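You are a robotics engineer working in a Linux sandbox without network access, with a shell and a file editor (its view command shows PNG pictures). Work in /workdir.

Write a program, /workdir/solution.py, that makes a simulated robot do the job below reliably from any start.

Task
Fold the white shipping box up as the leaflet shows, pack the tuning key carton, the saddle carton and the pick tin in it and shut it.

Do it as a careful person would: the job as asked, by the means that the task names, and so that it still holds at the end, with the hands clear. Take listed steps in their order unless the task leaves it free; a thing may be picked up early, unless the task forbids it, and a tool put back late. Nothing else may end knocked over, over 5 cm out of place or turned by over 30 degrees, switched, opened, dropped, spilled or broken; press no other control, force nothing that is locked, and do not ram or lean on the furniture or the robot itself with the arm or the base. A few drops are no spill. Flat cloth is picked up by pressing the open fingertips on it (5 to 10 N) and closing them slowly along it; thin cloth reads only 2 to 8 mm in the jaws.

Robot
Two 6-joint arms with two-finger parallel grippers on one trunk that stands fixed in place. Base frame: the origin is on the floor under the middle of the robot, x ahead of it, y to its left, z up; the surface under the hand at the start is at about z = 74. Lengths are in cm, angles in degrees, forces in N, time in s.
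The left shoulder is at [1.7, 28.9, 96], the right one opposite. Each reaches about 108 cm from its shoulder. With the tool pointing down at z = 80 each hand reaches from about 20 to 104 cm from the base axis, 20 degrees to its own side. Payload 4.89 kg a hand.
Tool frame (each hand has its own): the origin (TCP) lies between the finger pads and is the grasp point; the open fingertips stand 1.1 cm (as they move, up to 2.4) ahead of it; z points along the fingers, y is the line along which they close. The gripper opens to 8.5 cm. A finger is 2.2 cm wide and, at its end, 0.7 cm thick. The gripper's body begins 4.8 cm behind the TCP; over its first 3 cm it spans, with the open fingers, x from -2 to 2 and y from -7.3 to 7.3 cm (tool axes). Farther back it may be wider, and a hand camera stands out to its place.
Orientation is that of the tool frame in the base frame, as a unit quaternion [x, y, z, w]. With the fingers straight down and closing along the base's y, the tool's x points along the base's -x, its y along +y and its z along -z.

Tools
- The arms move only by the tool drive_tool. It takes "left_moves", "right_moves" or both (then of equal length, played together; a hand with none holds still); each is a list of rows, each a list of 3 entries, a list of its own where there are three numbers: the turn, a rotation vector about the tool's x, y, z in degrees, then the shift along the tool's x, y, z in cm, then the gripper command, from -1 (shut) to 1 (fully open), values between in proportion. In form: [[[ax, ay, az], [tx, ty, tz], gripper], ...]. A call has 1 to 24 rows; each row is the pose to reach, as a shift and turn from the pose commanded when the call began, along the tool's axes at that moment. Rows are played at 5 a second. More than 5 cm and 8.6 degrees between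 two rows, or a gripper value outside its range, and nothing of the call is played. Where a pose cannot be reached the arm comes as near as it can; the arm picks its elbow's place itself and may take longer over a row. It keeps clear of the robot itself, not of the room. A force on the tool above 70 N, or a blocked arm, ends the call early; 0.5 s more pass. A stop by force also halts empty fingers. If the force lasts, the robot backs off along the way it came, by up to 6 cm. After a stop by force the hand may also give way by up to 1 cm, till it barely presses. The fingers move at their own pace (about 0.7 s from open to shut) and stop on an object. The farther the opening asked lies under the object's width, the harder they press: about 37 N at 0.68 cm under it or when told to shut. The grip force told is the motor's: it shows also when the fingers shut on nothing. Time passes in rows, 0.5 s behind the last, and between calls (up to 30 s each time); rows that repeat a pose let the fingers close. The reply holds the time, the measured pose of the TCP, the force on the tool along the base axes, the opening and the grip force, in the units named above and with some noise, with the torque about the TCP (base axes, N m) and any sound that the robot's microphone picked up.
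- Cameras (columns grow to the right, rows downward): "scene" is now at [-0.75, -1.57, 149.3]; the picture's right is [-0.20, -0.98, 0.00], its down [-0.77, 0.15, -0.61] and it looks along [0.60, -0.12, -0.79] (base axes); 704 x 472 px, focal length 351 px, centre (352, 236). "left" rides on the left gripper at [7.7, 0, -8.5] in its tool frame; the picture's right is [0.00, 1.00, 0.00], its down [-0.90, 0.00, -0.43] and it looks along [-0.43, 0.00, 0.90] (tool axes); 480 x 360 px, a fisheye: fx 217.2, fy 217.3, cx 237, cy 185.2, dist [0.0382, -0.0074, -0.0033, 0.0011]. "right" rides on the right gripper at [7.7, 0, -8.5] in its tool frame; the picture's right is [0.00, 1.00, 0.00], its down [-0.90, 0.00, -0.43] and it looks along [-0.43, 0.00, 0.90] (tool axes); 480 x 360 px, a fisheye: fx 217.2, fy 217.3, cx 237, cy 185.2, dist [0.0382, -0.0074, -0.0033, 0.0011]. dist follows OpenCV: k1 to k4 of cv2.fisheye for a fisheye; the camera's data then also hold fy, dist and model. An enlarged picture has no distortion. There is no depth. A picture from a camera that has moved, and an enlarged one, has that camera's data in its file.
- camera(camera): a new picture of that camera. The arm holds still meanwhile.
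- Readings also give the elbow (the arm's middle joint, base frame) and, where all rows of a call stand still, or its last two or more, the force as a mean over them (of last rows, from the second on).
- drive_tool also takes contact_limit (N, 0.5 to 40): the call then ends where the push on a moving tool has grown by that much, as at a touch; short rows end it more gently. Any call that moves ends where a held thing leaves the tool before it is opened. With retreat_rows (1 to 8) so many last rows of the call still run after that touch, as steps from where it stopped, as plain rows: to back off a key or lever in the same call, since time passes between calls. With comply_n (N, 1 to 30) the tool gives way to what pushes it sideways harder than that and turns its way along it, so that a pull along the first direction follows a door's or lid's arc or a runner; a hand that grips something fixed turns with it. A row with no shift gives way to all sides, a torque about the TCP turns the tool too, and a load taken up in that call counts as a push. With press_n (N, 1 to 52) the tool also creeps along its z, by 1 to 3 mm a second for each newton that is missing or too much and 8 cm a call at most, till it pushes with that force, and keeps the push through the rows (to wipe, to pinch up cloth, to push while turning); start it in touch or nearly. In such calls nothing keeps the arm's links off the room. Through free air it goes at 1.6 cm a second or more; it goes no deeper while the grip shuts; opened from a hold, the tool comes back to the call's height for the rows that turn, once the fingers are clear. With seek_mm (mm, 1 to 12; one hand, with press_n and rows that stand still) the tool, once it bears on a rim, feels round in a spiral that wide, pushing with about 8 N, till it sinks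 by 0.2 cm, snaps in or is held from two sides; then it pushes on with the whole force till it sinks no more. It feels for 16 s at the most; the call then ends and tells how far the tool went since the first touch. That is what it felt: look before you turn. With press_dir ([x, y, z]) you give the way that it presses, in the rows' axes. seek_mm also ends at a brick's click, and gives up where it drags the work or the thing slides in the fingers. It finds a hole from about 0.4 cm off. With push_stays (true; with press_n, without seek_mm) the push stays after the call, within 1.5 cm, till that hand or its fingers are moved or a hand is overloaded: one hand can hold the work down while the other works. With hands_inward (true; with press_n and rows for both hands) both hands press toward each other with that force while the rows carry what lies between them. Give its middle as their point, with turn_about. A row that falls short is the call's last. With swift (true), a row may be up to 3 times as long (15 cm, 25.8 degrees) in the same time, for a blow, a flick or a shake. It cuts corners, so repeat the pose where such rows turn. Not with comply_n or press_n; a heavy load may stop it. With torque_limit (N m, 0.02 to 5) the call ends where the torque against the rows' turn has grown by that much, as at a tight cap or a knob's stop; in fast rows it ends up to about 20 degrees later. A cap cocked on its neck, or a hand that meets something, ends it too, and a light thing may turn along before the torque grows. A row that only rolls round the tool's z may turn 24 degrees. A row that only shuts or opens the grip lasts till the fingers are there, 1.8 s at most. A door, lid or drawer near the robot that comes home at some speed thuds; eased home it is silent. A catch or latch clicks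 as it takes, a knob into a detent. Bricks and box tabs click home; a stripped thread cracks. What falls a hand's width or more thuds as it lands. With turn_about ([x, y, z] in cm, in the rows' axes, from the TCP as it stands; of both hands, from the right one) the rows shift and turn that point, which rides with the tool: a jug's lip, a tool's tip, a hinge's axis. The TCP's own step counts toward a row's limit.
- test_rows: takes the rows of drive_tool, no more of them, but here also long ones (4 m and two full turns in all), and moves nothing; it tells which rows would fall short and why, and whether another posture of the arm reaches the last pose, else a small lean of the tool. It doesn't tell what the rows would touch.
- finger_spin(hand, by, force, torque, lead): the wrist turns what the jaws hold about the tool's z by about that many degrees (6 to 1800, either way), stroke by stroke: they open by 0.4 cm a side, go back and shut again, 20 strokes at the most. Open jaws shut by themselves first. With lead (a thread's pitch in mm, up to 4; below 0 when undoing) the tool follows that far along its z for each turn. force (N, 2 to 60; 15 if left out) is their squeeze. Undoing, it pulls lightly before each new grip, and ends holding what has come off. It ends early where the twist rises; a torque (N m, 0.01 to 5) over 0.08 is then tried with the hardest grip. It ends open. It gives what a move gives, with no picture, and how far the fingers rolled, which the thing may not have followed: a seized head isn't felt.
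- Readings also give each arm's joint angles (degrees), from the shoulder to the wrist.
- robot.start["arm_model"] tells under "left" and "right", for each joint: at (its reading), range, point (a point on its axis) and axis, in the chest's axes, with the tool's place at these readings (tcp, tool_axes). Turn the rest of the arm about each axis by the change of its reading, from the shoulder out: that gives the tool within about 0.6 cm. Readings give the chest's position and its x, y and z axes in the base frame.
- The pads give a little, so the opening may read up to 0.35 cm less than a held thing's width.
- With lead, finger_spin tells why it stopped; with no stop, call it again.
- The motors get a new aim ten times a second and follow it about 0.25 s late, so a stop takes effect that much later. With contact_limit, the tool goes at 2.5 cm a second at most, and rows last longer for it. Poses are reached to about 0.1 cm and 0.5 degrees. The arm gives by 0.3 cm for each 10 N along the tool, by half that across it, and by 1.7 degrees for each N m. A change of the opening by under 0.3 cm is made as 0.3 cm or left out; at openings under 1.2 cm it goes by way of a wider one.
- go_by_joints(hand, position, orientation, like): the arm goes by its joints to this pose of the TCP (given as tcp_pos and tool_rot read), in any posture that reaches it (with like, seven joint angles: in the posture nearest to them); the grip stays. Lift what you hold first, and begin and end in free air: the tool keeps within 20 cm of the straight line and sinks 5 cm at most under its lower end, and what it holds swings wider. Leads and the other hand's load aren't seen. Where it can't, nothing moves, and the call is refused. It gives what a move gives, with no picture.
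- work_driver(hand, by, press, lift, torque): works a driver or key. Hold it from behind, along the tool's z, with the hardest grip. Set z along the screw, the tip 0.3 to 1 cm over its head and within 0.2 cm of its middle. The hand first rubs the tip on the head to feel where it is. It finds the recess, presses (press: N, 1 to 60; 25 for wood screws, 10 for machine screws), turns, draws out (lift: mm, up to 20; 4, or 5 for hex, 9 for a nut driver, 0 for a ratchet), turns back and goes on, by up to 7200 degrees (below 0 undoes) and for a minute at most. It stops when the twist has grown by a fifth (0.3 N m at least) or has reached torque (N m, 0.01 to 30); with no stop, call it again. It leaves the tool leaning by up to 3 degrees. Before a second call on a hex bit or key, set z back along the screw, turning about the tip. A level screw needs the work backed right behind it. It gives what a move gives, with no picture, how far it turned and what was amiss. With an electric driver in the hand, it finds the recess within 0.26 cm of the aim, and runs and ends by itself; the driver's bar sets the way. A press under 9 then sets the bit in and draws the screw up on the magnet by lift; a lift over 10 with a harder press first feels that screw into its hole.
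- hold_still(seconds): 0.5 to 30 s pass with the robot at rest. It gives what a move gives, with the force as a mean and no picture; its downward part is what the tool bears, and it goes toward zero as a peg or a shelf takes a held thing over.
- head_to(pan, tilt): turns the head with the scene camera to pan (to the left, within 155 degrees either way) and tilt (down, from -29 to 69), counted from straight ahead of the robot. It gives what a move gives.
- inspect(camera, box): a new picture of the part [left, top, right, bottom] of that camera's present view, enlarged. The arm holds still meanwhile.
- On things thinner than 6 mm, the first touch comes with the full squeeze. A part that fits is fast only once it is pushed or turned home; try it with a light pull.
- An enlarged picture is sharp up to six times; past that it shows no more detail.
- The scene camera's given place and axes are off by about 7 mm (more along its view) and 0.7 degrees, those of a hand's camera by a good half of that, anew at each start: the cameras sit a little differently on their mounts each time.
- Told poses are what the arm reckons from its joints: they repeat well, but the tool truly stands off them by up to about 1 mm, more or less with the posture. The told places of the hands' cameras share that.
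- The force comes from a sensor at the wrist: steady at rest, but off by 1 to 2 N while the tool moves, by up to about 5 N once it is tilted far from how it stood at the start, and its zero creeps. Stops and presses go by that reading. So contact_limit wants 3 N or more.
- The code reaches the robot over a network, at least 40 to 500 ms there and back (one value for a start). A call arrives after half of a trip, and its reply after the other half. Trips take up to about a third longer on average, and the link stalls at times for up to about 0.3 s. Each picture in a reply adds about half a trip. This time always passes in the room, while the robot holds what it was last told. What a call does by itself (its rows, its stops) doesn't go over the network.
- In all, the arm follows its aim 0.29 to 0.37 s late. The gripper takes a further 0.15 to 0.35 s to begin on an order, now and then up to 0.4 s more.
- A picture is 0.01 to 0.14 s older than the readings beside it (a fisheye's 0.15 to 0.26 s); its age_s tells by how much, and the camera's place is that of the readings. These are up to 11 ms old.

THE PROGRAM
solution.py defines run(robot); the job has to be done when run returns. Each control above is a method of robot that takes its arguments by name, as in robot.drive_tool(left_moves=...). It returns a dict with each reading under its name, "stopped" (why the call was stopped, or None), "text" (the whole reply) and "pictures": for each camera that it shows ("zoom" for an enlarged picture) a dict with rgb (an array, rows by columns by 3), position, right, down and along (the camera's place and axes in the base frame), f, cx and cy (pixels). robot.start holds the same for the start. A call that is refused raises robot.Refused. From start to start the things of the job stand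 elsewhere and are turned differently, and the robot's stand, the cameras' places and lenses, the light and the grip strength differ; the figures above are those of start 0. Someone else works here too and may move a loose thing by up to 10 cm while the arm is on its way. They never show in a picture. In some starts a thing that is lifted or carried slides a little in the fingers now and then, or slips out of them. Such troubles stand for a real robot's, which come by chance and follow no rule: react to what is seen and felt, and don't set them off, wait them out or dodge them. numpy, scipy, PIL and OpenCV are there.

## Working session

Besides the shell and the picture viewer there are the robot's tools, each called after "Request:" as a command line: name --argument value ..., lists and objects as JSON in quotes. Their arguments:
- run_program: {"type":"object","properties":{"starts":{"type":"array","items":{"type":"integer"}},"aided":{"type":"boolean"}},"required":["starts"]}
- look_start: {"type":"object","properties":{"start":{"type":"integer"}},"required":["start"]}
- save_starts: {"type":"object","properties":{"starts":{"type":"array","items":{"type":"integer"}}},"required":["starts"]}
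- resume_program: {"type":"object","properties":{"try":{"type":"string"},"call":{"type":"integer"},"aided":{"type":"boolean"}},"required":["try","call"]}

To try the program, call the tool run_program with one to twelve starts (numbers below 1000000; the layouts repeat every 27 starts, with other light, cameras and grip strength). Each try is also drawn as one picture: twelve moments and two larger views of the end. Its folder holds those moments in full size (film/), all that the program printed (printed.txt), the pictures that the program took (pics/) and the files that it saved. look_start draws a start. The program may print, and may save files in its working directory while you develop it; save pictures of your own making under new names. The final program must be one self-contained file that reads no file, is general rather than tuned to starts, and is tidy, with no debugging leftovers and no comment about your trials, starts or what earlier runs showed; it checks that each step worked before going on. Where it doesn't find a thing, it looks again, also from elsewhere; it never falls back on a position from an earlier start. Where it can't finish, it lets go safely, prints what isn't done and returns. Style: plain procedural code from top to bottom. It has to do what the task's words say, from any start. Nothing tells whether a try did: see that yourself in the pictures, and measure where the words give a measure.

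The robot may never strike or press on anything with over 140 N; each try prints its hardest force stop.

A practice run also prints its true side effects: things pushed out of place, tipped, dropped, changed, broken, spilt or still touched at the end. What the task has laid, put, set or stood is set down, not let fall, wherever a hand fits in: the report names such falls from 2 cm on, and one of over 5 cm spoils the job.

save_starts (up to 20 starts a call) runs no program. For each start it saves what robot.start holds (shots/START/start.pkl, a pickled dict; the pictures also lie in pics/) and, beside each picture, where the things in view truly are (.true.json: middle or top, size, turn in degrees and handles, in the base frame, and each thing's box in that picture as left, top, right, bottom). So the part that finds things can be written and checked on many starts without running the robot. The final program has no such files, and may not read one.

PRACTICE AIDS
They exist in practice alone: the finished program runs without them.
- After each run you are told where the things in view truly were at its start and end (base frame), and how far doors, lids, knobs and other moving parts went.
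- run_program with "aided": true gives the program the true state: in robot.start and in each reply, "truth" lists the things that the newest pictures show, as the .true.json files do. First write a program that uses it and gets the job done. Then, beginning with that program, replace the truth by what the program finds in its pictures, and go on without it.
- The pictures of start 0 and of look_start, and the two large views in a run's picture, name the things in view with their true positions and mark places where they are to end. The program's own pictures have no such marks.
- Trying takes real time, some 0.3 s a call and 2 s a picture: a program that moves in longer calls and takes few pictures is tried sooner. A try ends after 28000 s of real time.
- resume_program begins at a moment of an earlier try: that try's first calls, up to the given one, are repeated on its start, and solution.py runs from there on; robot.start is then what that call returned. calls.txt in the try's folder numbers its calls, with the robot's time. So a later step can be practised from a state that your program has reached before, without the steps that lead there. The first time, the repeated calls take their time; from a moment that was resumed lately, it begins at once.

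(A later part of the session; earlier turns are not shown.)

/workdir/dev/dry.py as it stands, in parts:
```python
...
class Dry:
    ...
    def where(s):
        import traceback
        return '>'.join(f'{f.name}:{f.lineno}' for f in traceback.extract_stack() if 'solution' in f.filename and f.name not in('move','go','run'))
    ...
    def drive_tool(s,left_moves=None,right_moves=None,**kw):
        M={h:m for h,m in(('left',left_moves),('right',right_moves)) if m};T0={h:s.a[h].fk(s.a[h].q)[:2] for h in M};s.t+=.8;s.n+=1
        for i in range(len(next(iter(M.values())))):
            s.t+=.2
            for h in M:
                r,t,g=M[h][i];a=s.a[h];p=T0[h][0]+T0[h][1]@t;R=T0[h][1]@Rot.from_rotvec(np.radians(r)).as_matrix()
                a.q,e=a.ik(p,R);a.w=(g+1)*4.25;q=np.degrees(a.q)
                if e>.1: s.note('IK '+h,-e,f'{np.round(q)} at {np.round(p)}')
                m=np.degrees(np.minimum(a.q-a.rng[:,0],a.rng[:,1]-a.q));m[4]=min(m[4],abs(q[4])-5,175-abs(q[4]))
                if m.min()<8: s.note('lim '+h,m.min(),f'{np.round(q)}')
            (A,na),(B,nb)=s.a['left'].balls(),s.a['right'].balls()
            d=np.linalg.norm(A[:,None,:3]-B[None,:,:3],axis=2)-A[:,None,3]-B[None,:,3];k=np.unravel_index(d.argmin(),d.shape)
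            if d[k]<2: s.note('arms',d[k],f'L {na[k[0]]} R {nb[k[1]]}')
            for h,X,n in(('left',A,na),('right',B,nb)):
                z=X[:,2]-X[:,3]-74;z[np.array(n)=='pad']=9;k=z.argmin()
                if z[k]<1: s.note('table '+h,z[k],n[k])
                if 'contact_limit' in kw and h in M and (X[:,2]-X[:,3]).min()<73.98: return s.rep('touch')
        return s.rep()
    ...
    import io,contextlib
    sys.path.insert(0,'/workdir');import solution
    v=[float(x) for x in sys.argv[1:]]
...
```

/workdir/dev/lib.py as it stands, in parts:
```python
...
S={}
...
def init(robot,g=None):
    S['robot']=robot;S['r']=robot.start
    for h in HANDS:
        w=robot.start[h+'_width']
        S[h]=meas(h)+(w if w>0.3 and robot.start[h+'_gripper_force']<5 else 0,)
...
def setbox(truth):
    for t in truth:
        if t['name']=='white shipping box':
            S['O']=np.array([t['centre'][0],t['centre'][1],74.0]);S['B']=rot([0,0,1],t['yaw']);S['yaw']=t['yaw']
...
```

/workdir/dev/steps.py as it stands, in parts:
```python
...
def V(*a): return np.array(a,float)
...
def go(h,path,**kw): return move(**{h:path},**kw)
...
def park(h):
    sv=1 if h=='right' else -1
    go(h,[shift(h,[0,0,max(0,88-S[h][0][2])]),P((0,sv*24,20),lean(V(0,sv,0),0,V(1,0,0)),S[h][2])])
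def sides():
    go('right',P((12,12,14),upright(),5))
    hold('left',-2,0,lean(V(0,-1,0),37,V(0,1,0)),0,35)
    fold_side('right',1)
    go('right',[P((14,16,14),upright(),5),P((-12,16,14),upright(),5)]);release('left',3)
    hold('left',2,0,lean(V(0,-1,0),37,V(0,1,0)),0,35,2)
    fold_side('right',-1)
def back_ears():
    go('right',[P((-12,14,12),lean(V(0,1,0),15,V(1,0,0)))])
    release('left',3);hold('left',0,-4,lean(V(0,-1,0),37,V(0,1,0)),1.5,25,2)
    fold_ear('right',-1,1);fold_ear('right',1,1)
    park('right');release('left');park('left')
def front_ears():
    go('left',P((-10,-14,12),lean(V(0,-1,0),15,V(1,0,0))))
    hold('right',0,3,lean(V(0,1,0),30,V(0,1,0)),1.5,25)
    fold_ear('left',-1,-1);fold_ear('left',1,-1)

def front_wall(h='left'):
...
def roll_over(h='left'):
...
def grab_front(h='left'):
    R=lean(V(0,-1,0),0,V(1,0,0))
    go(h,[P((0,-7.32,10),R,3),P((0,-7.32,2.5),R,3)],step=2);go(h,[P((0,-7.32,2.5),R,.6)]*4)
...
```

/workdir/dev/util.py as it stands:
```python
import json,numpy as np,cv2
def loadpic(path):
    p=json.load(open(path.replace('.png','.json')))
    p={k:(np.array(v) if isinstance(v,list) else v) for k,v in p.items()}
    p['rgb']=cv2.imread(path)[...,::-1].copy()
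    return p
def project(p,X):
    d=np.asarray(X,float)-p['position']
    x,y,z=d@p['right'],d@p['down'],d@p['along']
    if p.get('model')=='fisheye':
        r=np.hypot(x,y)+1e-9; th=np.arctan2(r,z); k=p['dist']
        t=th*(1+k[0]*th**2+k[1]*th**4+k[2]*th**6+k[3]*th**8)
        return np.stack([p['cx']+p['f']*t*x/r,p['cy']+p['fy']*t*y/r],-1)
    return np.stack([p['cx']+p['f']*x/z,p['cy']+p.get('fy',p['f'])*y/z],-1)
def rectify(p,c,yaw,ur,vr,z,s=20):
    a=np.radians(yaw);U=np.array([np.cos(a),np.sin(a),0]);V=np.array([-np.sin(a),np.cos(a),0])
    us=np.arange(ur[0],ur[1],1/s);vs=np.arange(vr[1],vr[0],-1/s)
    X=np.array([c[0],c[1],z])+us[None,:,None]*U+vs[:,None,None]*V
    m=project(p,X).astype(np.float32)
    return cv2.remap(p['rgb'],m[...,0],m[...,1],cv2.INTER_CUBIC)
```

Request:
run_program --starts '[2]' --aided true

```text
start 2: the program crashed; ended at 95 s after 55 calls; force stops 1, the hardest at 81 N; side effects: po box lid is still touched; po box flap is still touched; picture: runs/034_start2/film.png
truly, at the start (base frame, cm): white shipping box middle [66.1, -17.9, 74.1], turned 49.0 degrees; tuning key carton middle [51.1, 11.8, 75.2], turned 18.0 degrees; white shipping box inside top [66.0, -17.8, 74.3], turned 49.0 degrees; saddle carton middle [84.1, 0.7, 75.0], turned 84.0 degrees; pick tin middle [78.1, 11.9, 74.9], turned 86.0 degrees; white shipping box left side middle [59.1, -26.1, 74.1], turned to -0.0 degrees (shut 90.0, open 0.0); white shipping box left front ear middle [66.9, -32.7, 74.1], turned to -0.0 degrees (shut 90.0, open 0.0); white shipping box left back ear middle [51.3, -19.4, 74.1], turned to 0.0 degrees (shut 90.0, open 0.0); folded yellow t-shirt middle [65.2, 30.6, 77.1], turned -89.0 degrees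; black power plug middle [64.4, -50.8, 74.6], turned -90.0 degrees; white shipping box front wall middle [74.0, -24.6, 74.1], turned to -0.0 degrees (shut 90.0, open 0.0); black power plug middle [64.4, -54.4, 74.6], turned -90.0 degrees; folded yellow t-shirt middle [65.5, 31.0, 75.0], turned -91.0 degrees; white shipping box right lid wing middle [57.0, 2.8, 74.1], turned to 0.0 degrees (shut 90.0, open 0.0); white shipping box wall top middle [76.2, -26.6, 74.1], turned to -0.0 degrees (shut 90.0, open 0.0); white shipping box inner wall middle [78.5, -28.5, 74.1], turned to -0.0 degrees (shut 90.0, open 0.0)
truly, at the end (base frame, cm): white shipping box middle [60.1, -20.0, 74.2], turned 103.0 degrees; tuning key carton middle [51.1, 11.8, 75.2], turned 18.0 degrees; white shipping box inside top [60.0, -20.1, 74.3], turned 103.0 degrees; saddle carton middle [84.1, 0.7, 75.0], turned 84.0 degrees; pick tin middle [78.1, 11.9, 74.9], turned 86.0 degrees; white shipping box lid flap middle [31.4, -26.4, 74.2], turned to 0.0 degrees (shut 90.0, open 0.0); white shipping box lid middle [40.5, -24.4, 74.2], turned to -0.0 degrees (shut 90.0, open 0.0); white shipping box left lid wing middle [42.3, -34.0, 74.2], turned to 0.0 degrees (shut 90.0, open 0.0); white shipping box right lid wing middle [38.1, -15.0, 74.2], turned to 0.0 degrees (shut 90.0, open 0.0); white shipping box back wall middle [50.1, -22.3, 74.2], turned to 0.0 degrees (shut 90.0, open 0.0); white shipping box left back ear middle [52.5, -32.8, 74.2], turned to 0.0 degrees (shut 90.0, open 0.0); white shipping box right back ear middle [47.8, -11.7, 74.2], turned to 0.0 degrees (shut 90.0, open 0.0); white shipping box left side middle [62.5, -30.6, 74.2], turned to 0.0 degrees (shut 90.0, open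 0.0); white shipping box right side middle [57.8, -9.5, 74.2], turned to 0.0 degrees (shut 90.0, open 0.0); folded yellow t-shirt middle [65.2, 30.6, 77.1], turned -89.0 degrees; folded yellow t-shirt middle [65.5, 31.0, 75.0], turned -91.0 degrees
truly, parts that move: white shipping box left side turns from 90 (shut) to 0 (open) degrees: -0 at the start, -0 to -0 on the way, 0 at the end; white shipping box left front ear turns from 90 (shut) to 0 (open) degrees: -0 at the start, -0 to -0 on the way, 0 at the end; white shipping box left back ear turns from 90 (shut) to 0 (open) degrees: 0 at the start, 0 to 0 on the way, 0 at the end; white shipping box front wall turns from 90 (shut) to 0 (open) degrees: -0 at the start, -0 to -0 on the way, -0 at the end; white shipping box right lid wing turns from 90 (shut) to 0 (open) degrees: 0 at the start, 0 to 0 on the way, 0 at the end; white shipping box wall top turns from 90 (shut) to 0 (open) degrees: -0 at the start, -0 to -0 on the way, -0 at the end; white shipping box inner wall turns from 90 (shut) to 0 (open) degrees: -0 at the start, -0 to -0 on the way, 0 at the end; white shipping box back wall turns from 90 (shut) to 0 (open) degrees: -0 at the start, -0 to -0 on the way, 0 at the end
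(0, 29.5) (-12, 0) 6 F [0.7 3.  4.3] hand [-7.81 -9.    0.  ] point [-6.55 -7.72  0.  ] turn 15.0 [ 63.8 -19.2  64. ]
(0, 29.5) (-12, 0) 10 F [1.2 4.5 9.7] hand [ -5.16 -10.63   0.03] point [-4.54 -9.6   0.  ] turn 15.0 [ 61.7 -21.5  79. ]
(0, 24) (-10, 0) 6 F [-1.   3.1  6.2] hand [-1.96 -9.74  0.02] point [-1.44 -7.48  0.  ] turn 11.0 [ 60.7 -24.4  90. ]
(0, 24) (-10, 0) 10 F [-1.8  4.5  9.6] hand [ 0.07 -9.92  0.02] point [ 0.23 -7.51  0.  ] turn 6.0 [ 60.8 -29.4  96. ]
(0, 29.5) (-10, 3) 4 F [-0.2  0.6  1. ] hand [ 0.01 -0.28  0.  ] point [0. 0. 0.] turn 0.0 [ 60.8 -29.4  96. ]
(0, 3) (8, 3) 8 F [ 0.7 -4.2  9.8] hand [-3.68  7.51  0.  ] point [-2.99  6.35  0.  ] turn 1.0 [ 57.8 -23.   97. ]
(0, -16) (6, -3) 6 F [-1.4 -2.7  4.6] hand [2.23 6.37 0.03] point [1.87 4.68 0.  ] turn 5.0 [ 59.9 -19.7 102. ]
Traceback (most recent call last):
  File "solution.py", line 350, in run
    test(0,3,8,3,8,0);test(0,-16,6,-3,6,0);test(0,29.5,-8,-4,8,0)
                                           ~~~~^^^^^^^^^^^^^^^^^^
  File "solution.py", line 346, in test
    go(h,(S[h][0]+d,down(turn),0),step=1.5,press_n=n);f=force(h);q1=meas(h)[0];sync(h)
    ~~^^^^^^^^^^^^^^^^^^^^^^^^^^^^^^^^^^^^^^^^^^^^^^^
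  File "solution.py", line 126, in go
    def go(h,path,**kw): return move(**{h:path},**kw)
                                ~~~~^^^^^^^^^^^^^^^^^
  File "solution.py", line 59, in move
    if 'passed its limit' in r['stopped'] and 'contact_limit' not in kw: raise RuntimeError(r['stopped'])
                                                                         ^^^^^^^^^^^^^^^^^^^^^^^^^^^^^^^^
RuntimeError: stopped in row 5 (right hand): the force on the tool passed its limit at 81 N (the readings are from after the stop); the commanded pose is now the measured one
```

```bash
cd /workdir; tail -22 runs/034_start2/calls.txt | tr '\n' ';'; ls runs/034_start2/pics | grep png | tr '\n' ' '
```

```text
34 55.7 s drive_tool;35 58.1 s drive_tool;36 60.4 s drive_tool;37 60.6 s camera;38 63.1 s drive_tool;39 64.2 s drive_tool;40 65.3 s drive_tool;41 67.7 s drive_tool;42 67.9 s camera;43 71.2 s drive_tool;44 73.0 s drive_tool;45 75.1 s drive_tool;46 77.5 s drive_tool;47 77.8 s camera;48 80.7 s drive_tool;49 82.5 s drive_tool;50 84.5 s drive_tool;51 86.8 s drive_tool;52 87.0 s camera;53 91.1 s drive_tool;54 92.8 s drive_tool;55 94.4 s drive_tool;000_left.png 000_right.png 000_scene.png 003_right.png 006_right.png 010_right.png 012_right.png 013_zoom.png 016_right.png 017_zoom.png 019_right.png 020_zoom.png 027_right.png 034_right.png 040_right.png 047_right.png 053_right.png 059_right.png 066_right.png 
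```

View /workdir/runs/034_start2/film.png

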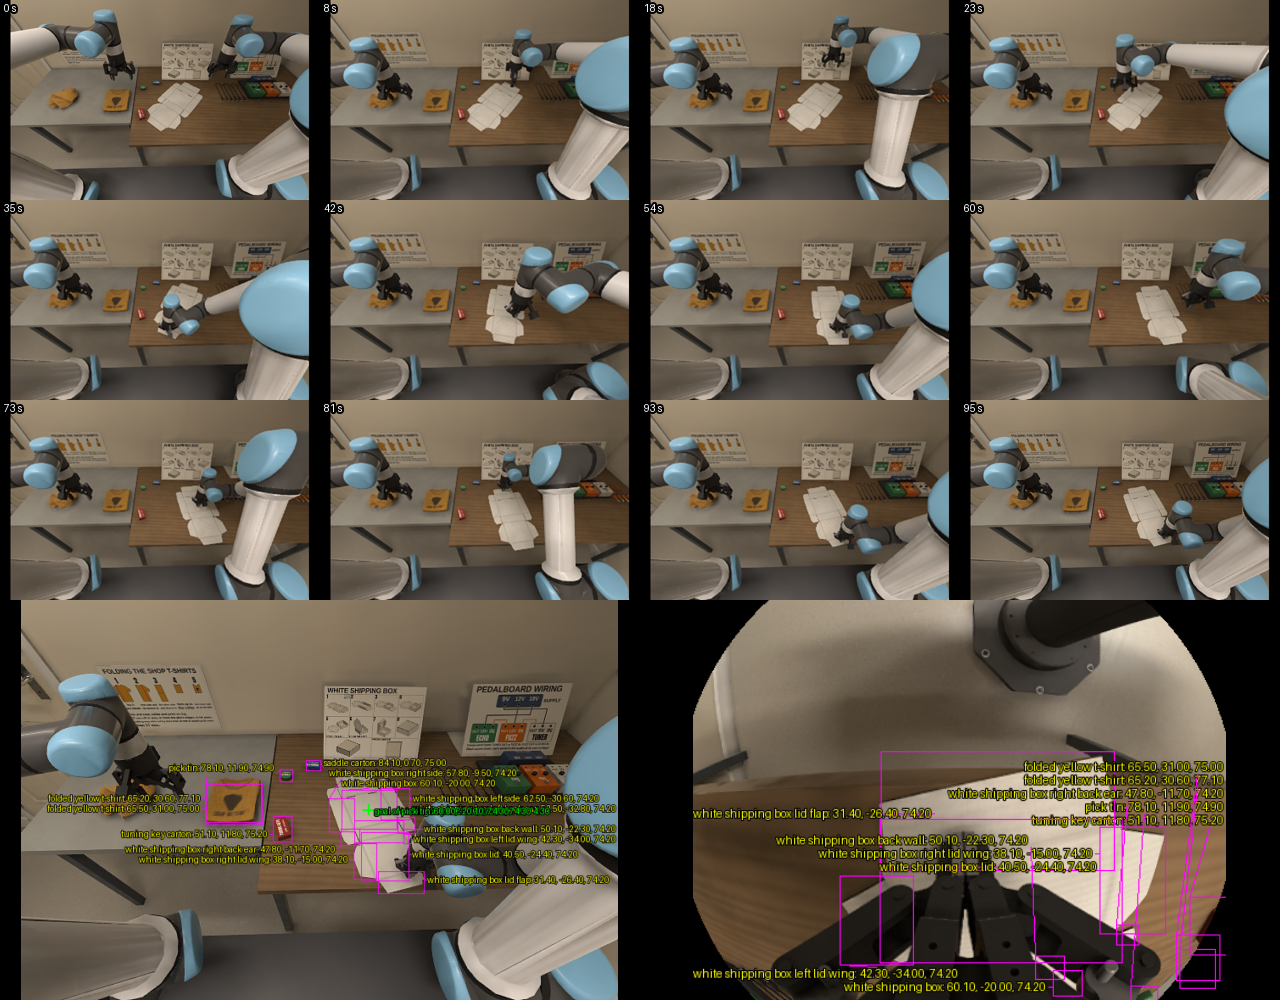

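```bash
cd /workdir
mkdir -p /tmp/grid && cat > /tmp/grid/e.py <<'E'
DRY=False
def run(robot):
    init(robot);setbox(robot.start['truth'])
    go('left',(V(45,30,100),S['left'][1],8.5))
    sides();back_ears();front_ears();front_wall();roll_over();park('right');grab_front()
E
cat dev/lib.py dev/steps.py /tmp/grid/e.py > /tmp/grid/solution.py
sed -e "s#sys.path.insert(0,'/workdir')#sys.path.insert(0,'/tmp/grid')#" -e "s/if d\[k\]<2:/if d[k]<4:/" dev/dry.py > /tmp/grid/dry.py
(cd /tmp/grid; A=""; for yaw in 150 165 180 195; do for x in 46 50 54 58 62; do for y in -32 -26 -18 -10 -2; do A="$A $x $y $yaw"; done; done; done; OMP_NUM_THREADS=1 nohup python3 -u dry.py $A > out.txt 2>&1 &) 
python3 - <<'E'
import cv2,numpy as np,sys,json
sys.path.insert(0,'dev')
from util import *
ims=[]
for f,vr in(('013',(-21,3)),('017',(-5,19)),('020',(10,34))):
    p=loadpic(f'runs/034_start2/pics/{f}_zoom.png');print({k:v for k,v in p.items() if k!='rgb'},p['rgb'].shape)
    ims.append(p['rgb'][...,::-1])
a=[cv2.imread(f'runs/034_start2/pics/{f}_right.png') for f in('003','006','010')]
cv2.imwrite('/tmp/a.png',np.vstack([np.hstack(a),np.hstack([cv2.resize(i,(480,360)) for i in ims])]))
print(json.load(open('runs/034_start2/pics/003_right.json')))
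E
```

```text
{'position': array([ 67.25, -23.83, 106.56]), 'right': array([-9.0e-04,  1.0e+00, -1.8e-03]), 'down': array([0.9036, 0.0016, 0.4283]), 'along': array([ 0.4283, -0.0013, -0.9036]), 'f': 302.3, 'cx': 232.0, 'cy': 412.5, 'age_s': 0.221} (480, 480, 3)
{'position': array([ 55.19, -13.38, 106.53]), 'right': array([-0.001 ,  1.    , -0.0015]), 'down': array([0.9038, 0.0014, 0.428 ]), 'along': array([ 4.280e-01, -9.000e-04, -9.038e-01]), 'f': 302.3, 'cx': 232.0, 'cy': 412.5, 'age_s': 0.201} (480, 480, 3)
{'position': array([ 43.82,  -3.49, 106.53]), 'right': array([-0.001,  1.   , -0.002]), 'down': array([0.9038, 0.0018, 0.4279]), 'along': array([ 0.4279, -0.0014, -0.9038]), 'f': 302.3, 'cx': 232.0, 'cy': 412.5, 'age_s': 0.201} (480, 480, 3)
{'position': [47.92, -13.97, 109.5], 'right': [-0.0002, 1.0, -0.0004], 'down': [0.9028, 0.0004, 0.4299], 'along': [0.4299, -0.0002, -0.9028], 'f': 217.2, 'cx': 237.0, 'cy': 185.2, 'fy': 217.3, 'dist': [0.0382, -0.0074, -0.0033, 0.0011], 'model': 'fisheye', 'age_s': 0.224}
```

View /tmp/a.png

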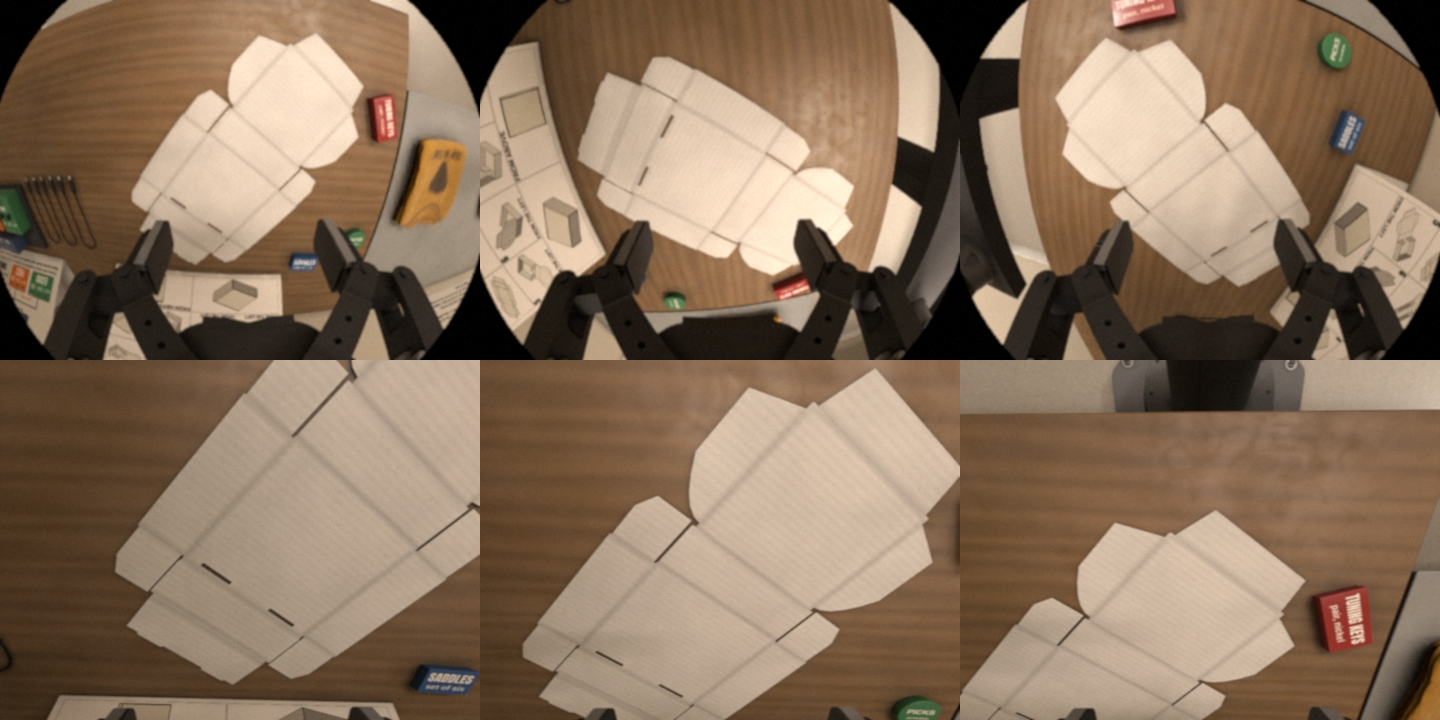

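```bash
cd /workdir && cat > /tmp/out.py <<'E'
import cv2,numpy as np,sys,json
sys.path.insert(0,'/workdir/dev')
from util import *
from scipy.spatial.transform import Rotation as Rot
from scipy.optimize import least_squares
from scipy.ndimage import map_coordinates
np.set_printoptions(precision=2,suppress=True,linewidth=200)
half=[(0,-18.7),(2.7,-18.7),None,(2.7,-19),(6.3,-19),None,(6.3,-18.7),(7.7,-18.7),(7.7,-13.6),None,(8.45,-13.2),(12.3,-13.2),(13.3,-11.2),(13.3,-7.3),None,(13.45,-7.3),(13.45,7.3),None,(13.3,7.3),(13.3,11.2),(12.3,13.2),(8.45,13.2),None,(12.2,18.7),(12.2,25),(7.7,26.6),None,(7.2,27.25),(6.1,31.7),(0,31.7)]
segs=[(np.array(a,float),np.array(b,float)) for a,b in zip(half,half[1:]) if a and b]
P=[];N=[];I=[];T=[]
for i,(a,b) in enumerate(segs):
    L=np.linalg.norm(b-a);d=(b-a)/L;n=np.array([d[1],-d[0]])
    for t in np.linspace(.35,L-.35,max(2,int(L/.4))):
        for s in(1,-1): P.append(np.r_[(a+d*t)*[s,1],.3]);N.append(np.r_[n*[s,1],0]);I.append(i);T.append(t/L)
P,N,I,T=map(np.array,(P,N,I,T))
pics=[loadpic(f'/workdir/runs/034_start2/pics/{f}.png') for f in('003_right','006_right','010_right','012_right','013_zoom','016_right','017_zoom','019_right','020_zoom')]
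def corr(p,c):
    A=np.column_stack([p['right'],p['down'],p['along']]);q=dict(p);q['position']=p['position']+A@c[:3];A=A@Rot.from_rotvec(np.radians(c[3:6])).as_matrix();q['right'],q['down'],q['along']=A.T;return q
def world(x,X): return X@Rot.from_euler('z',x[2],degrees=True).as_matrix().T+[x[0],x[1],74]
x=np.r_[66.1,-17.9,49,np.zeros(6)]
for rng in(10,6,3,3):
    obs=[]
    for p in pics:
        q=corr(p,x[3:]);a=project(q,world(x,P));t=project(q,world(x,P+.1*np.cross([0,0,1],N)))-a;o=project(q,world(x,P+.1*N))-a
        n=t[:,::-1]*[1,-1];n/=np.linalg.norm(n,axis=1)[:,None];n*=np.sign((n*o).sum(1))[:,None]
        s=np.arange(-rng-2,rng+2.01,.25);B=p['rgb'][...,2].astype(float)**1
        pts=a[:,None]+s[None,:,None]*n[:,None];v=map_coordinates(B,[pts[...,1]-.5,pts[...,0]-.5],order=1)
        g=v[:,:-16]-v[:,16:];g2=v[:,4:-12]-v[:,12:-4];k=g2.argmax(1);r=np.arange(len(k));hi=v[r,k];lo=v[r,k+16]
        ok=(hi>110)&(lo<.6*hi)&(lo>25)&(k>0)&(k<g.shape[1]-1)
        w=np.stack([v[r,np.clip(k+j,0,v.shape[1]-1)] for j in range(17)],1);e=s[k]+.25*(np.clip((w-lo[:,None])/(hi-lo+1e-6)[:,None],0,1).sum(1)-.5)
        obs.append((ok,a+e[:,None]*n,n,(o*n).sum(1)*10))
    def res(x): return np.concatenate([((project(corr(p,x[3:]),world(x,P[ok]))-m[ok])*n[ok]).sum(1)/sc[ok] for p,(ok,m,n,sc) in zip(pics,obs)])
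    x=least_squares(res,x,loss='cauchy',f_scale=rng*.02).x;r=res(x);print(x,len(r),np.median(abs(r)))
ii=np.concatenate([I[o[0]] for o in obs]);tt=np.concatenate([T[o[0]] for o in obs])
for i,(a,b) in enumerate(segs):
    m=ii==i;print(a,b,m.sum(),'out by',np.array([-np.median(r[m&(tt<.5)]),-np.median(r[m&(tt>=.5)])]))
ims=[rectify(corr(pics[k],x[3:]),x[:2],x[2],(-15,15),(-21,33),74.3,30).astype(float) for k in(4,6,8)]
im=np.where((np.arange(1620)[:,None,None]>1620-30*21),ims[0],np.where(np.arange(1620)[:,None,None]>1620-30*42,ims[1],ims[2]))
im=np.clip(im*1.2,0,255).astype(np.uint8)[...,::-1].copy()
for a,b in segs:
    for s in(1,-1): cv2.line(im,(int((a[0]*s+15)*30),int((33-a[1])*30)),(int((b[0]*s+15)*30),int((33-b[1])*30)),(0,255,0),1)
cv2.imwrite('/tmp/a.png',im);np.save('/tmp/x.npy',x)
# wing curve
g=ims[1][...,2]
for v in np.arange(13.8,19.6,.4):
    row=g[int((33-v)*30)];o=[]
    for s in(1,-1):
        us=np.arange(6,14,1/30);val=row[((us*s+15)*30).astype(int)];o.append(us[np.argmax(val<95)])
    print(round(v,1),np.array(o),end='; ')
E
python3 /tmp/out.py
```

```text
[ 66.22 -17.87  49.37  -0.3    0.03  -0.2   -0.05  -0.29   0.26] 2224 0.03480383322098827
[ 66.22 -17.87  49.39  -0.32   0.01  -0.19  -0.07  -0.28   0.27] 2276 0.03426693408498313
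[ 66.23 -17.87  49.39  -0.32   0.01  -0.2   -0.07  -0.27   0.27] 2273 0.03399820379403899
[ 66.23 -17.87  49.39  -0.33   0.01  -0.2   -0.07  -0.27   0.27] 2273 0.03377598911134112
[  0.  -18.7] [  2.7 -18.7] 56 out by [0.05 0.02]
[  2.7 -19. ] [  6.3 -19. ] 88 out by [0.03 0.02]
[  6.3 -18.7] [  7.7 -18.7] 32 out by [0.01 0.01]
[  7.7 -18.7] [  7.7 -13.6] 143 out by [-0.02  0.11]
[  8.45 -13.2 ] [ 12.3 -13.2] 127 out by [0.11 0.1 ]
[ 12.3 -13.2] [ 13.3 -11.2] 69 out by [0.01 0.  ]
[ 13.3 -11.2] [13.3 -7.3] 132 out by [-0.03 -0.03]
[13.45 -7.3 ] [13.45  7.3 ] 595 out by [-0.01 -0.  ]
[13.3  7.3] [13.3 11.2] 147 out by [-0.05 -0.04]
[13.3 11.2] [12.3 13.2] 74 out by [0.02 0.02]
[12.3 13.2] [ 8.45 13.2 ] 133 out by [0.17 0.15]
[12.2 18.7] [12.2 25. ] 212 out by [ 0. -0.]
[12.2 25. ] [ 7.7 26.6] 152 out by [-0.08 -0.01]
[ 7.2  27.25] [ 6.1 31.7] 134 out by [ 0.03 -0.02]
[ 6.1 31.7] [ 0.  31.7] 179 out by [0.04 0.04]
13.8 [8.7 8.8]; 14.2 [9.4  9.47]; 14.6 [9.77 9.87]; 15.0 [10.13 10.23]; 15.4 [10.5 10.6]; 15.8 [10.77 10.83]; 16.2 [11.03 11.1 ]; 16.6 [11.27 11.37]; 17.0 [11.5 11.6]; 17.4 [11.7  11.77]; 17.8 [11.9 12. ]; 18.2 [12.1 12.2]; 18.6 [12.23 12.33]; 19.0 [12.23 12.33]; 19.4 [12.23 12.33]; 
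```

View /tmp/a.png

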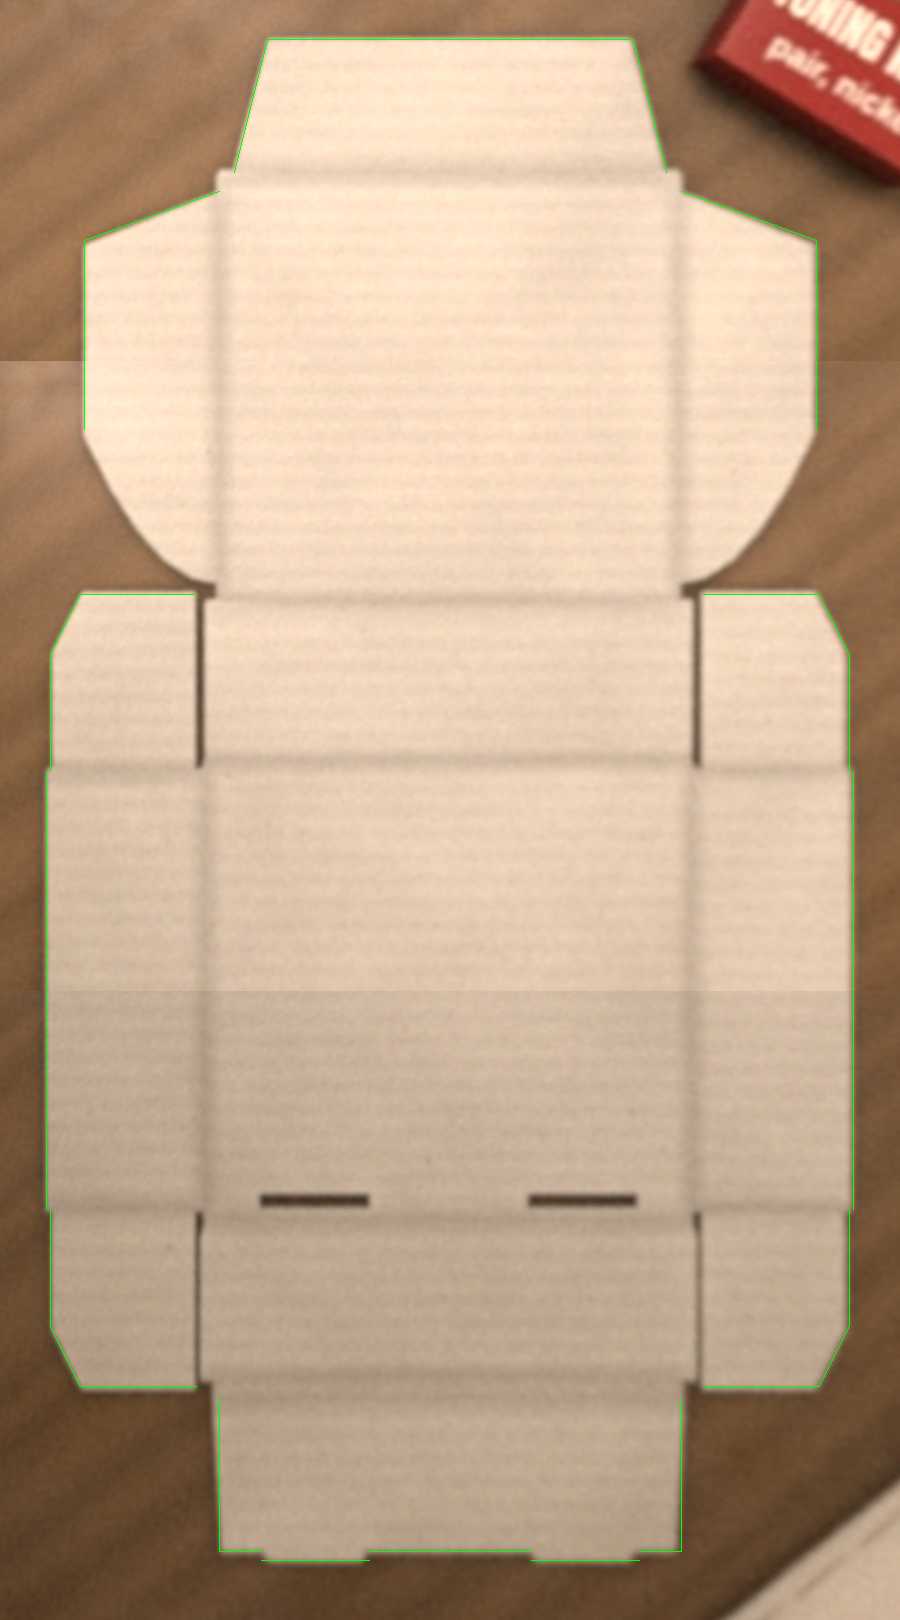

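```bash
cd /workdir
python3 - <<'E'
import re
t=open('/tmp/grid/out.txt').read()
for blk in re.split(r'\n(?=\()',t):
    L=blk.strip().split('\n');ik=[l for l in L if l.strip().startswith(('IK','lim','table'))];ar=sorted((float(l.split()[1]),l.split('@')[1][:22]) for l in L if l.strip().startswith('arms'))
    print(L[0].split(' t=')[0],ar[:1],sorted(set(' '.join(l.split()[:3])+l.split('@')[1].split(':')[0] for l in ik))[:3])
E
python3 - <<'E'
import cv2,numpy as np
a=cv2.imread('/workdir/shots/0/pics/000_scene.png')[50:200,240:430];cv2.imwrite('/tmp/a.png',cv2.resize(a,None,fx=5,fy=5,interpolation=cv2.INTER_CUBIC))
E
```

```text
(46.0, -32.0, 150.0) [(3.4, 'sides:189>fold_side:16')] ['IK right -6.1back_ears', 'lim right 0.0back_ears', 'lim right 0.1back_ears']
(46.0, -26.0, 150.0) [(3.4, 'sides:189>fold_side:16')] ['IK right -0.5back_ears', 'IK right -4.0back_ears', 'lim right 0.0back_ears']
(46.0, -18.0, 150.0) [(3.4, 'sides:189>fold_side:16')] ['lim right 1.2back_ears', 'lim right 2.9back_ears', 'lim right 4.5back_ears']
(46.0, -10.0, 150.0) [(3.4, 'sides:189>fold_side:16')] []
(46.0, -2.0, 150.0) [(3.4, 'sides:189>fold_side:16')] []
(50.0, -32.0, 150.0) [(3.4, 'sides:189>fold_side:16')] ['lim right 1.0back_ears', 'lim right 1.1back_ears', 'lim right 7.5back_ears']
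(50.0, -26.0, 150.0) [(3.4, 'sides:189>fold_side:16')] ['lim right 2.3back_ears', 'lim right 2.8back_ears', 'lim right 7.5back_ears']
(50.0, -18.0, 150.0) [(3.4, 'sides:189>fold_side:16')] ['lim right 6.8back_ears']
(50.0, -10.0, 150.0) [(3.4, 'sides:189>fold_side:16')] []
(50.0, -2.0, 150.0) [(3.4, 'sides:189>fold_side:16')] []
(54.0, -32.0, 150.0) [(3.4, 'sides:189>fold_side:16')] ['IK left -20.7front_ears', 'lim left 0.0front_ears', 'lim right 7.3back_ears']
(54.0, -26.0, 150.0) [(3.4, 'sides:189>fold_side:16')] []
(54.0, -18.0, 150.0) [(3.4, 'sides:189>fold_side:16')] []
(54.0, -10.0, 150.0) [(3.4, 'sides:189>fold_side:16')] []
(54.0, -2.0, 150.0) [(3.4, 'sides:189>fold_side:16')] []
(58.0, -32.0, 150.0) [(3.4, 'sides:189>fold_side:16')] ['IK left -15.0front_ears', 'IK left -16.8front_ears', 'lim left 0.0front_ears']
(58.0, -26.0, 150.0) [(3.1, 'front_ears:201>fold_ea')] ['IK left -5.4front_ears', 'lim left 0.0front_ears', 'table left -1.7front_wall']
(58.0, -18.0, 150.0) [(3.4, 'sides:189>fold_side:16')] []
(58.0, -10.0, 150.0) [(3.4, 'sides:189>fold_side:16')] []
(58.0, -2.0, 150.0) [(3.4, 'sides:189>fold_side:16')] []
(62.0, -32.0, 150.0) [(3.4, 'sides:189>fold_side:16')] ['IK left -1.4front_ears', 'IK left -37.5front_ears', 'lim left 0.0front_ears']
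(62.0, -26.0, 150.0) [(3.4, 'sides:189>fold_side:16')] ['IK left -11.7front_ears', 'IK left -15.9front_ears', 'lim left 0.0front_ears']
(62.0, -18.0, 150.0) [(3.4, 'sides:189>fold_side:16')] []
(62.0, -10.0, 150.0) [(3.4, 'sides:189>fold_side:16')] []
(62.0, -2.0, 150.0) [(3.4, 'sides:189>fold_side:16')] []
(46.0, -32.0, 165.0) [(1.2, 'sides:189>fold_side:16')] ['IK right -0.3back_ears', 'IK right -2.8sides', 'lim right 0.0back_ears']
(46.0, -26.0, 165.0) [(3.4, 'sides:189>fold_side:16')] ['IK right -0.5back_ears', 'lim right 0.0back_ears', 'lim right 0.3back_ears']
(46.0, -18.0, 165.0) [(3.4, 'sides:189>fold_side:16')] ['lim right 2.7back_ears', 'lim right 2.9back_ears']
(46.0, -10.0, 165.0) [(3.4, 'sides:189>fold_side:16')] []
(46.0, -2.0, 165.0) [(3.4, 'sides:189>fold_side:16')] []
(50.0, -32.0, 165.0) [(3.4, 'sides:189>fold_side:16')] ['lim right 2.9sides', 'lim right 3.5sides', 'lim right 5.8back_ears']
(50.0, -26.0, 165.0) [(3.4, 'sides:189>fold_side:16')] ['lim right 5.7back_ears', 'lim right 6.1back_ears']
(50.0, -18.0, 165.0) [(3.4, 'sides:189>fold_side:16')] []
(50.0, -10.0, 165.0) [(3.4, 'sides:189>fold_side:16')] []
(50.0, -2.0, 165.0) [(3.4, 'sides:189>fold_side:16')] []
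(54.0, -32.0, 165.0) [(3.4, 'sides:189>fold_side:16')] []
(54.0, -26.0, 165.0) [(3.4, 'sides:189>fold_side:16')] []
(54.0, -18.0, 165.0) [(3.4, 'sides:189>fold_side:16')] []
(54.0, -10.0, 165.0) [(3.4, 'sides:189>fold_side:16')] []
(54.0, -2.0, 165.0) [(3.4, 'sides:189>fold_side:16')] []
(58.0, -32.0, 165.0) [(3.4, 'sides:189>fold_side:16')] ['lim left 6.2front_ears']
(58.0, -26.0, 165.0) [(3.4, 'sides:189>fold_side:16')] []
(58.0, -18.0, 165.0) [(3.4, 'sides:189>fold_side:16')] []
(58.0, -10.0, 165.0) [(3.4, 'sides:189>fold_side:16')] []
(58.0, -2.0, 165.0) [(3.4, 'sides:189>fold_side:16')] []
(62.0, -32.0, 165.0) [(3.4, 'sides:189>fold_side:16')] ['IK left -24.6front_ears', 'lim left 0.0front_ears', 'table left -0.1front_wall']
(62.0, -26.0, 165.0) [(3.4, 'sides:189>fold_side:16')] []
(62.0, -18.0, 165.0) [(3.4, 'sides:189>fold_side:16')] []
(62.0, -10.0, 165.0) [(3.4, 'sides:189>fold_side:16')] []
(62.0, -2.0, 165.0) [(3.4, 'sides:189>fold_side:16')] []
(46.0, -32.0, 180.0) [(-0.8, 'sides:189>fold_side:16')] ['IK right -11.8sides', 'lim right 0.0sides', 'lim right 1.2sides']
(46.0, -26.0, 180.0) [(0.8, 'sides:189>fold_side:16')] ['IK right -3.9sides', 'lim right 0.0sides', 'lim right 0.9sides']
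(46.0, -18.0, 180.0) [(3.4, 'sides:189>fold_side:16')] ['lim right 6.8back_ears', 'lim right 6.9sides', 'lim right 7.3back_ears']
(46.0, -10.0, 180.0) [(3.4, 'sides:189>fold_side:16')] []
(46.0, -2.0, 180.0) [(3.4, 'sides:189>fold_side:16')] []
(50.0, -32.0, 180.0) [(0.8, 'sides:189>fold_side:16')] ['IK right -4.1sides', 'lim right 0.0sides', 'lim right 1.1sides']
(50.0, -26.0, 180.0) [(3.4, 'sides:189>fold_side:16')] ['lim right 1.9sides', 'lim right 2.7sides', 'lim right 7.7sides']
(50.0, -18.0, 180.0) [(3.4, 'sides:189>fold_side:16')] []
(50.0, -10.0, 180.0) [(3.4, 'sides:189>fold_side:16')] []
(50.0, -2.0, 180.0) [(3.4, 'sides:189>fold_side:16')] []
(54.0, -32.0, 180.0) [(3.4, 'sides:189>fold_side:16')] ['lim right 2.7sides', 'lim right 3.7sides']
(54.0, -26.0, 180.0) [(3.4, 'sides:189>fold_side:16')] ['lim right 7.3sides']
(54.0, -18.0, 180.0) [(3.4, 'sides:189>fold_side:16')] []
(54.0, -10.0, 180.0) [(3.4, 'sides:189>fold_side:16')] []
(54.0, -2.0, 180.0) [(3.4, 'sides:189>fold_side:16')] []
(58.0, -32.0, 180.0) [(3.4, 'sides:189>fold_side:16')] []
(58.0, -26.0, 180.0) [(3.4, 'sides:189>fold_side:16')] []
```

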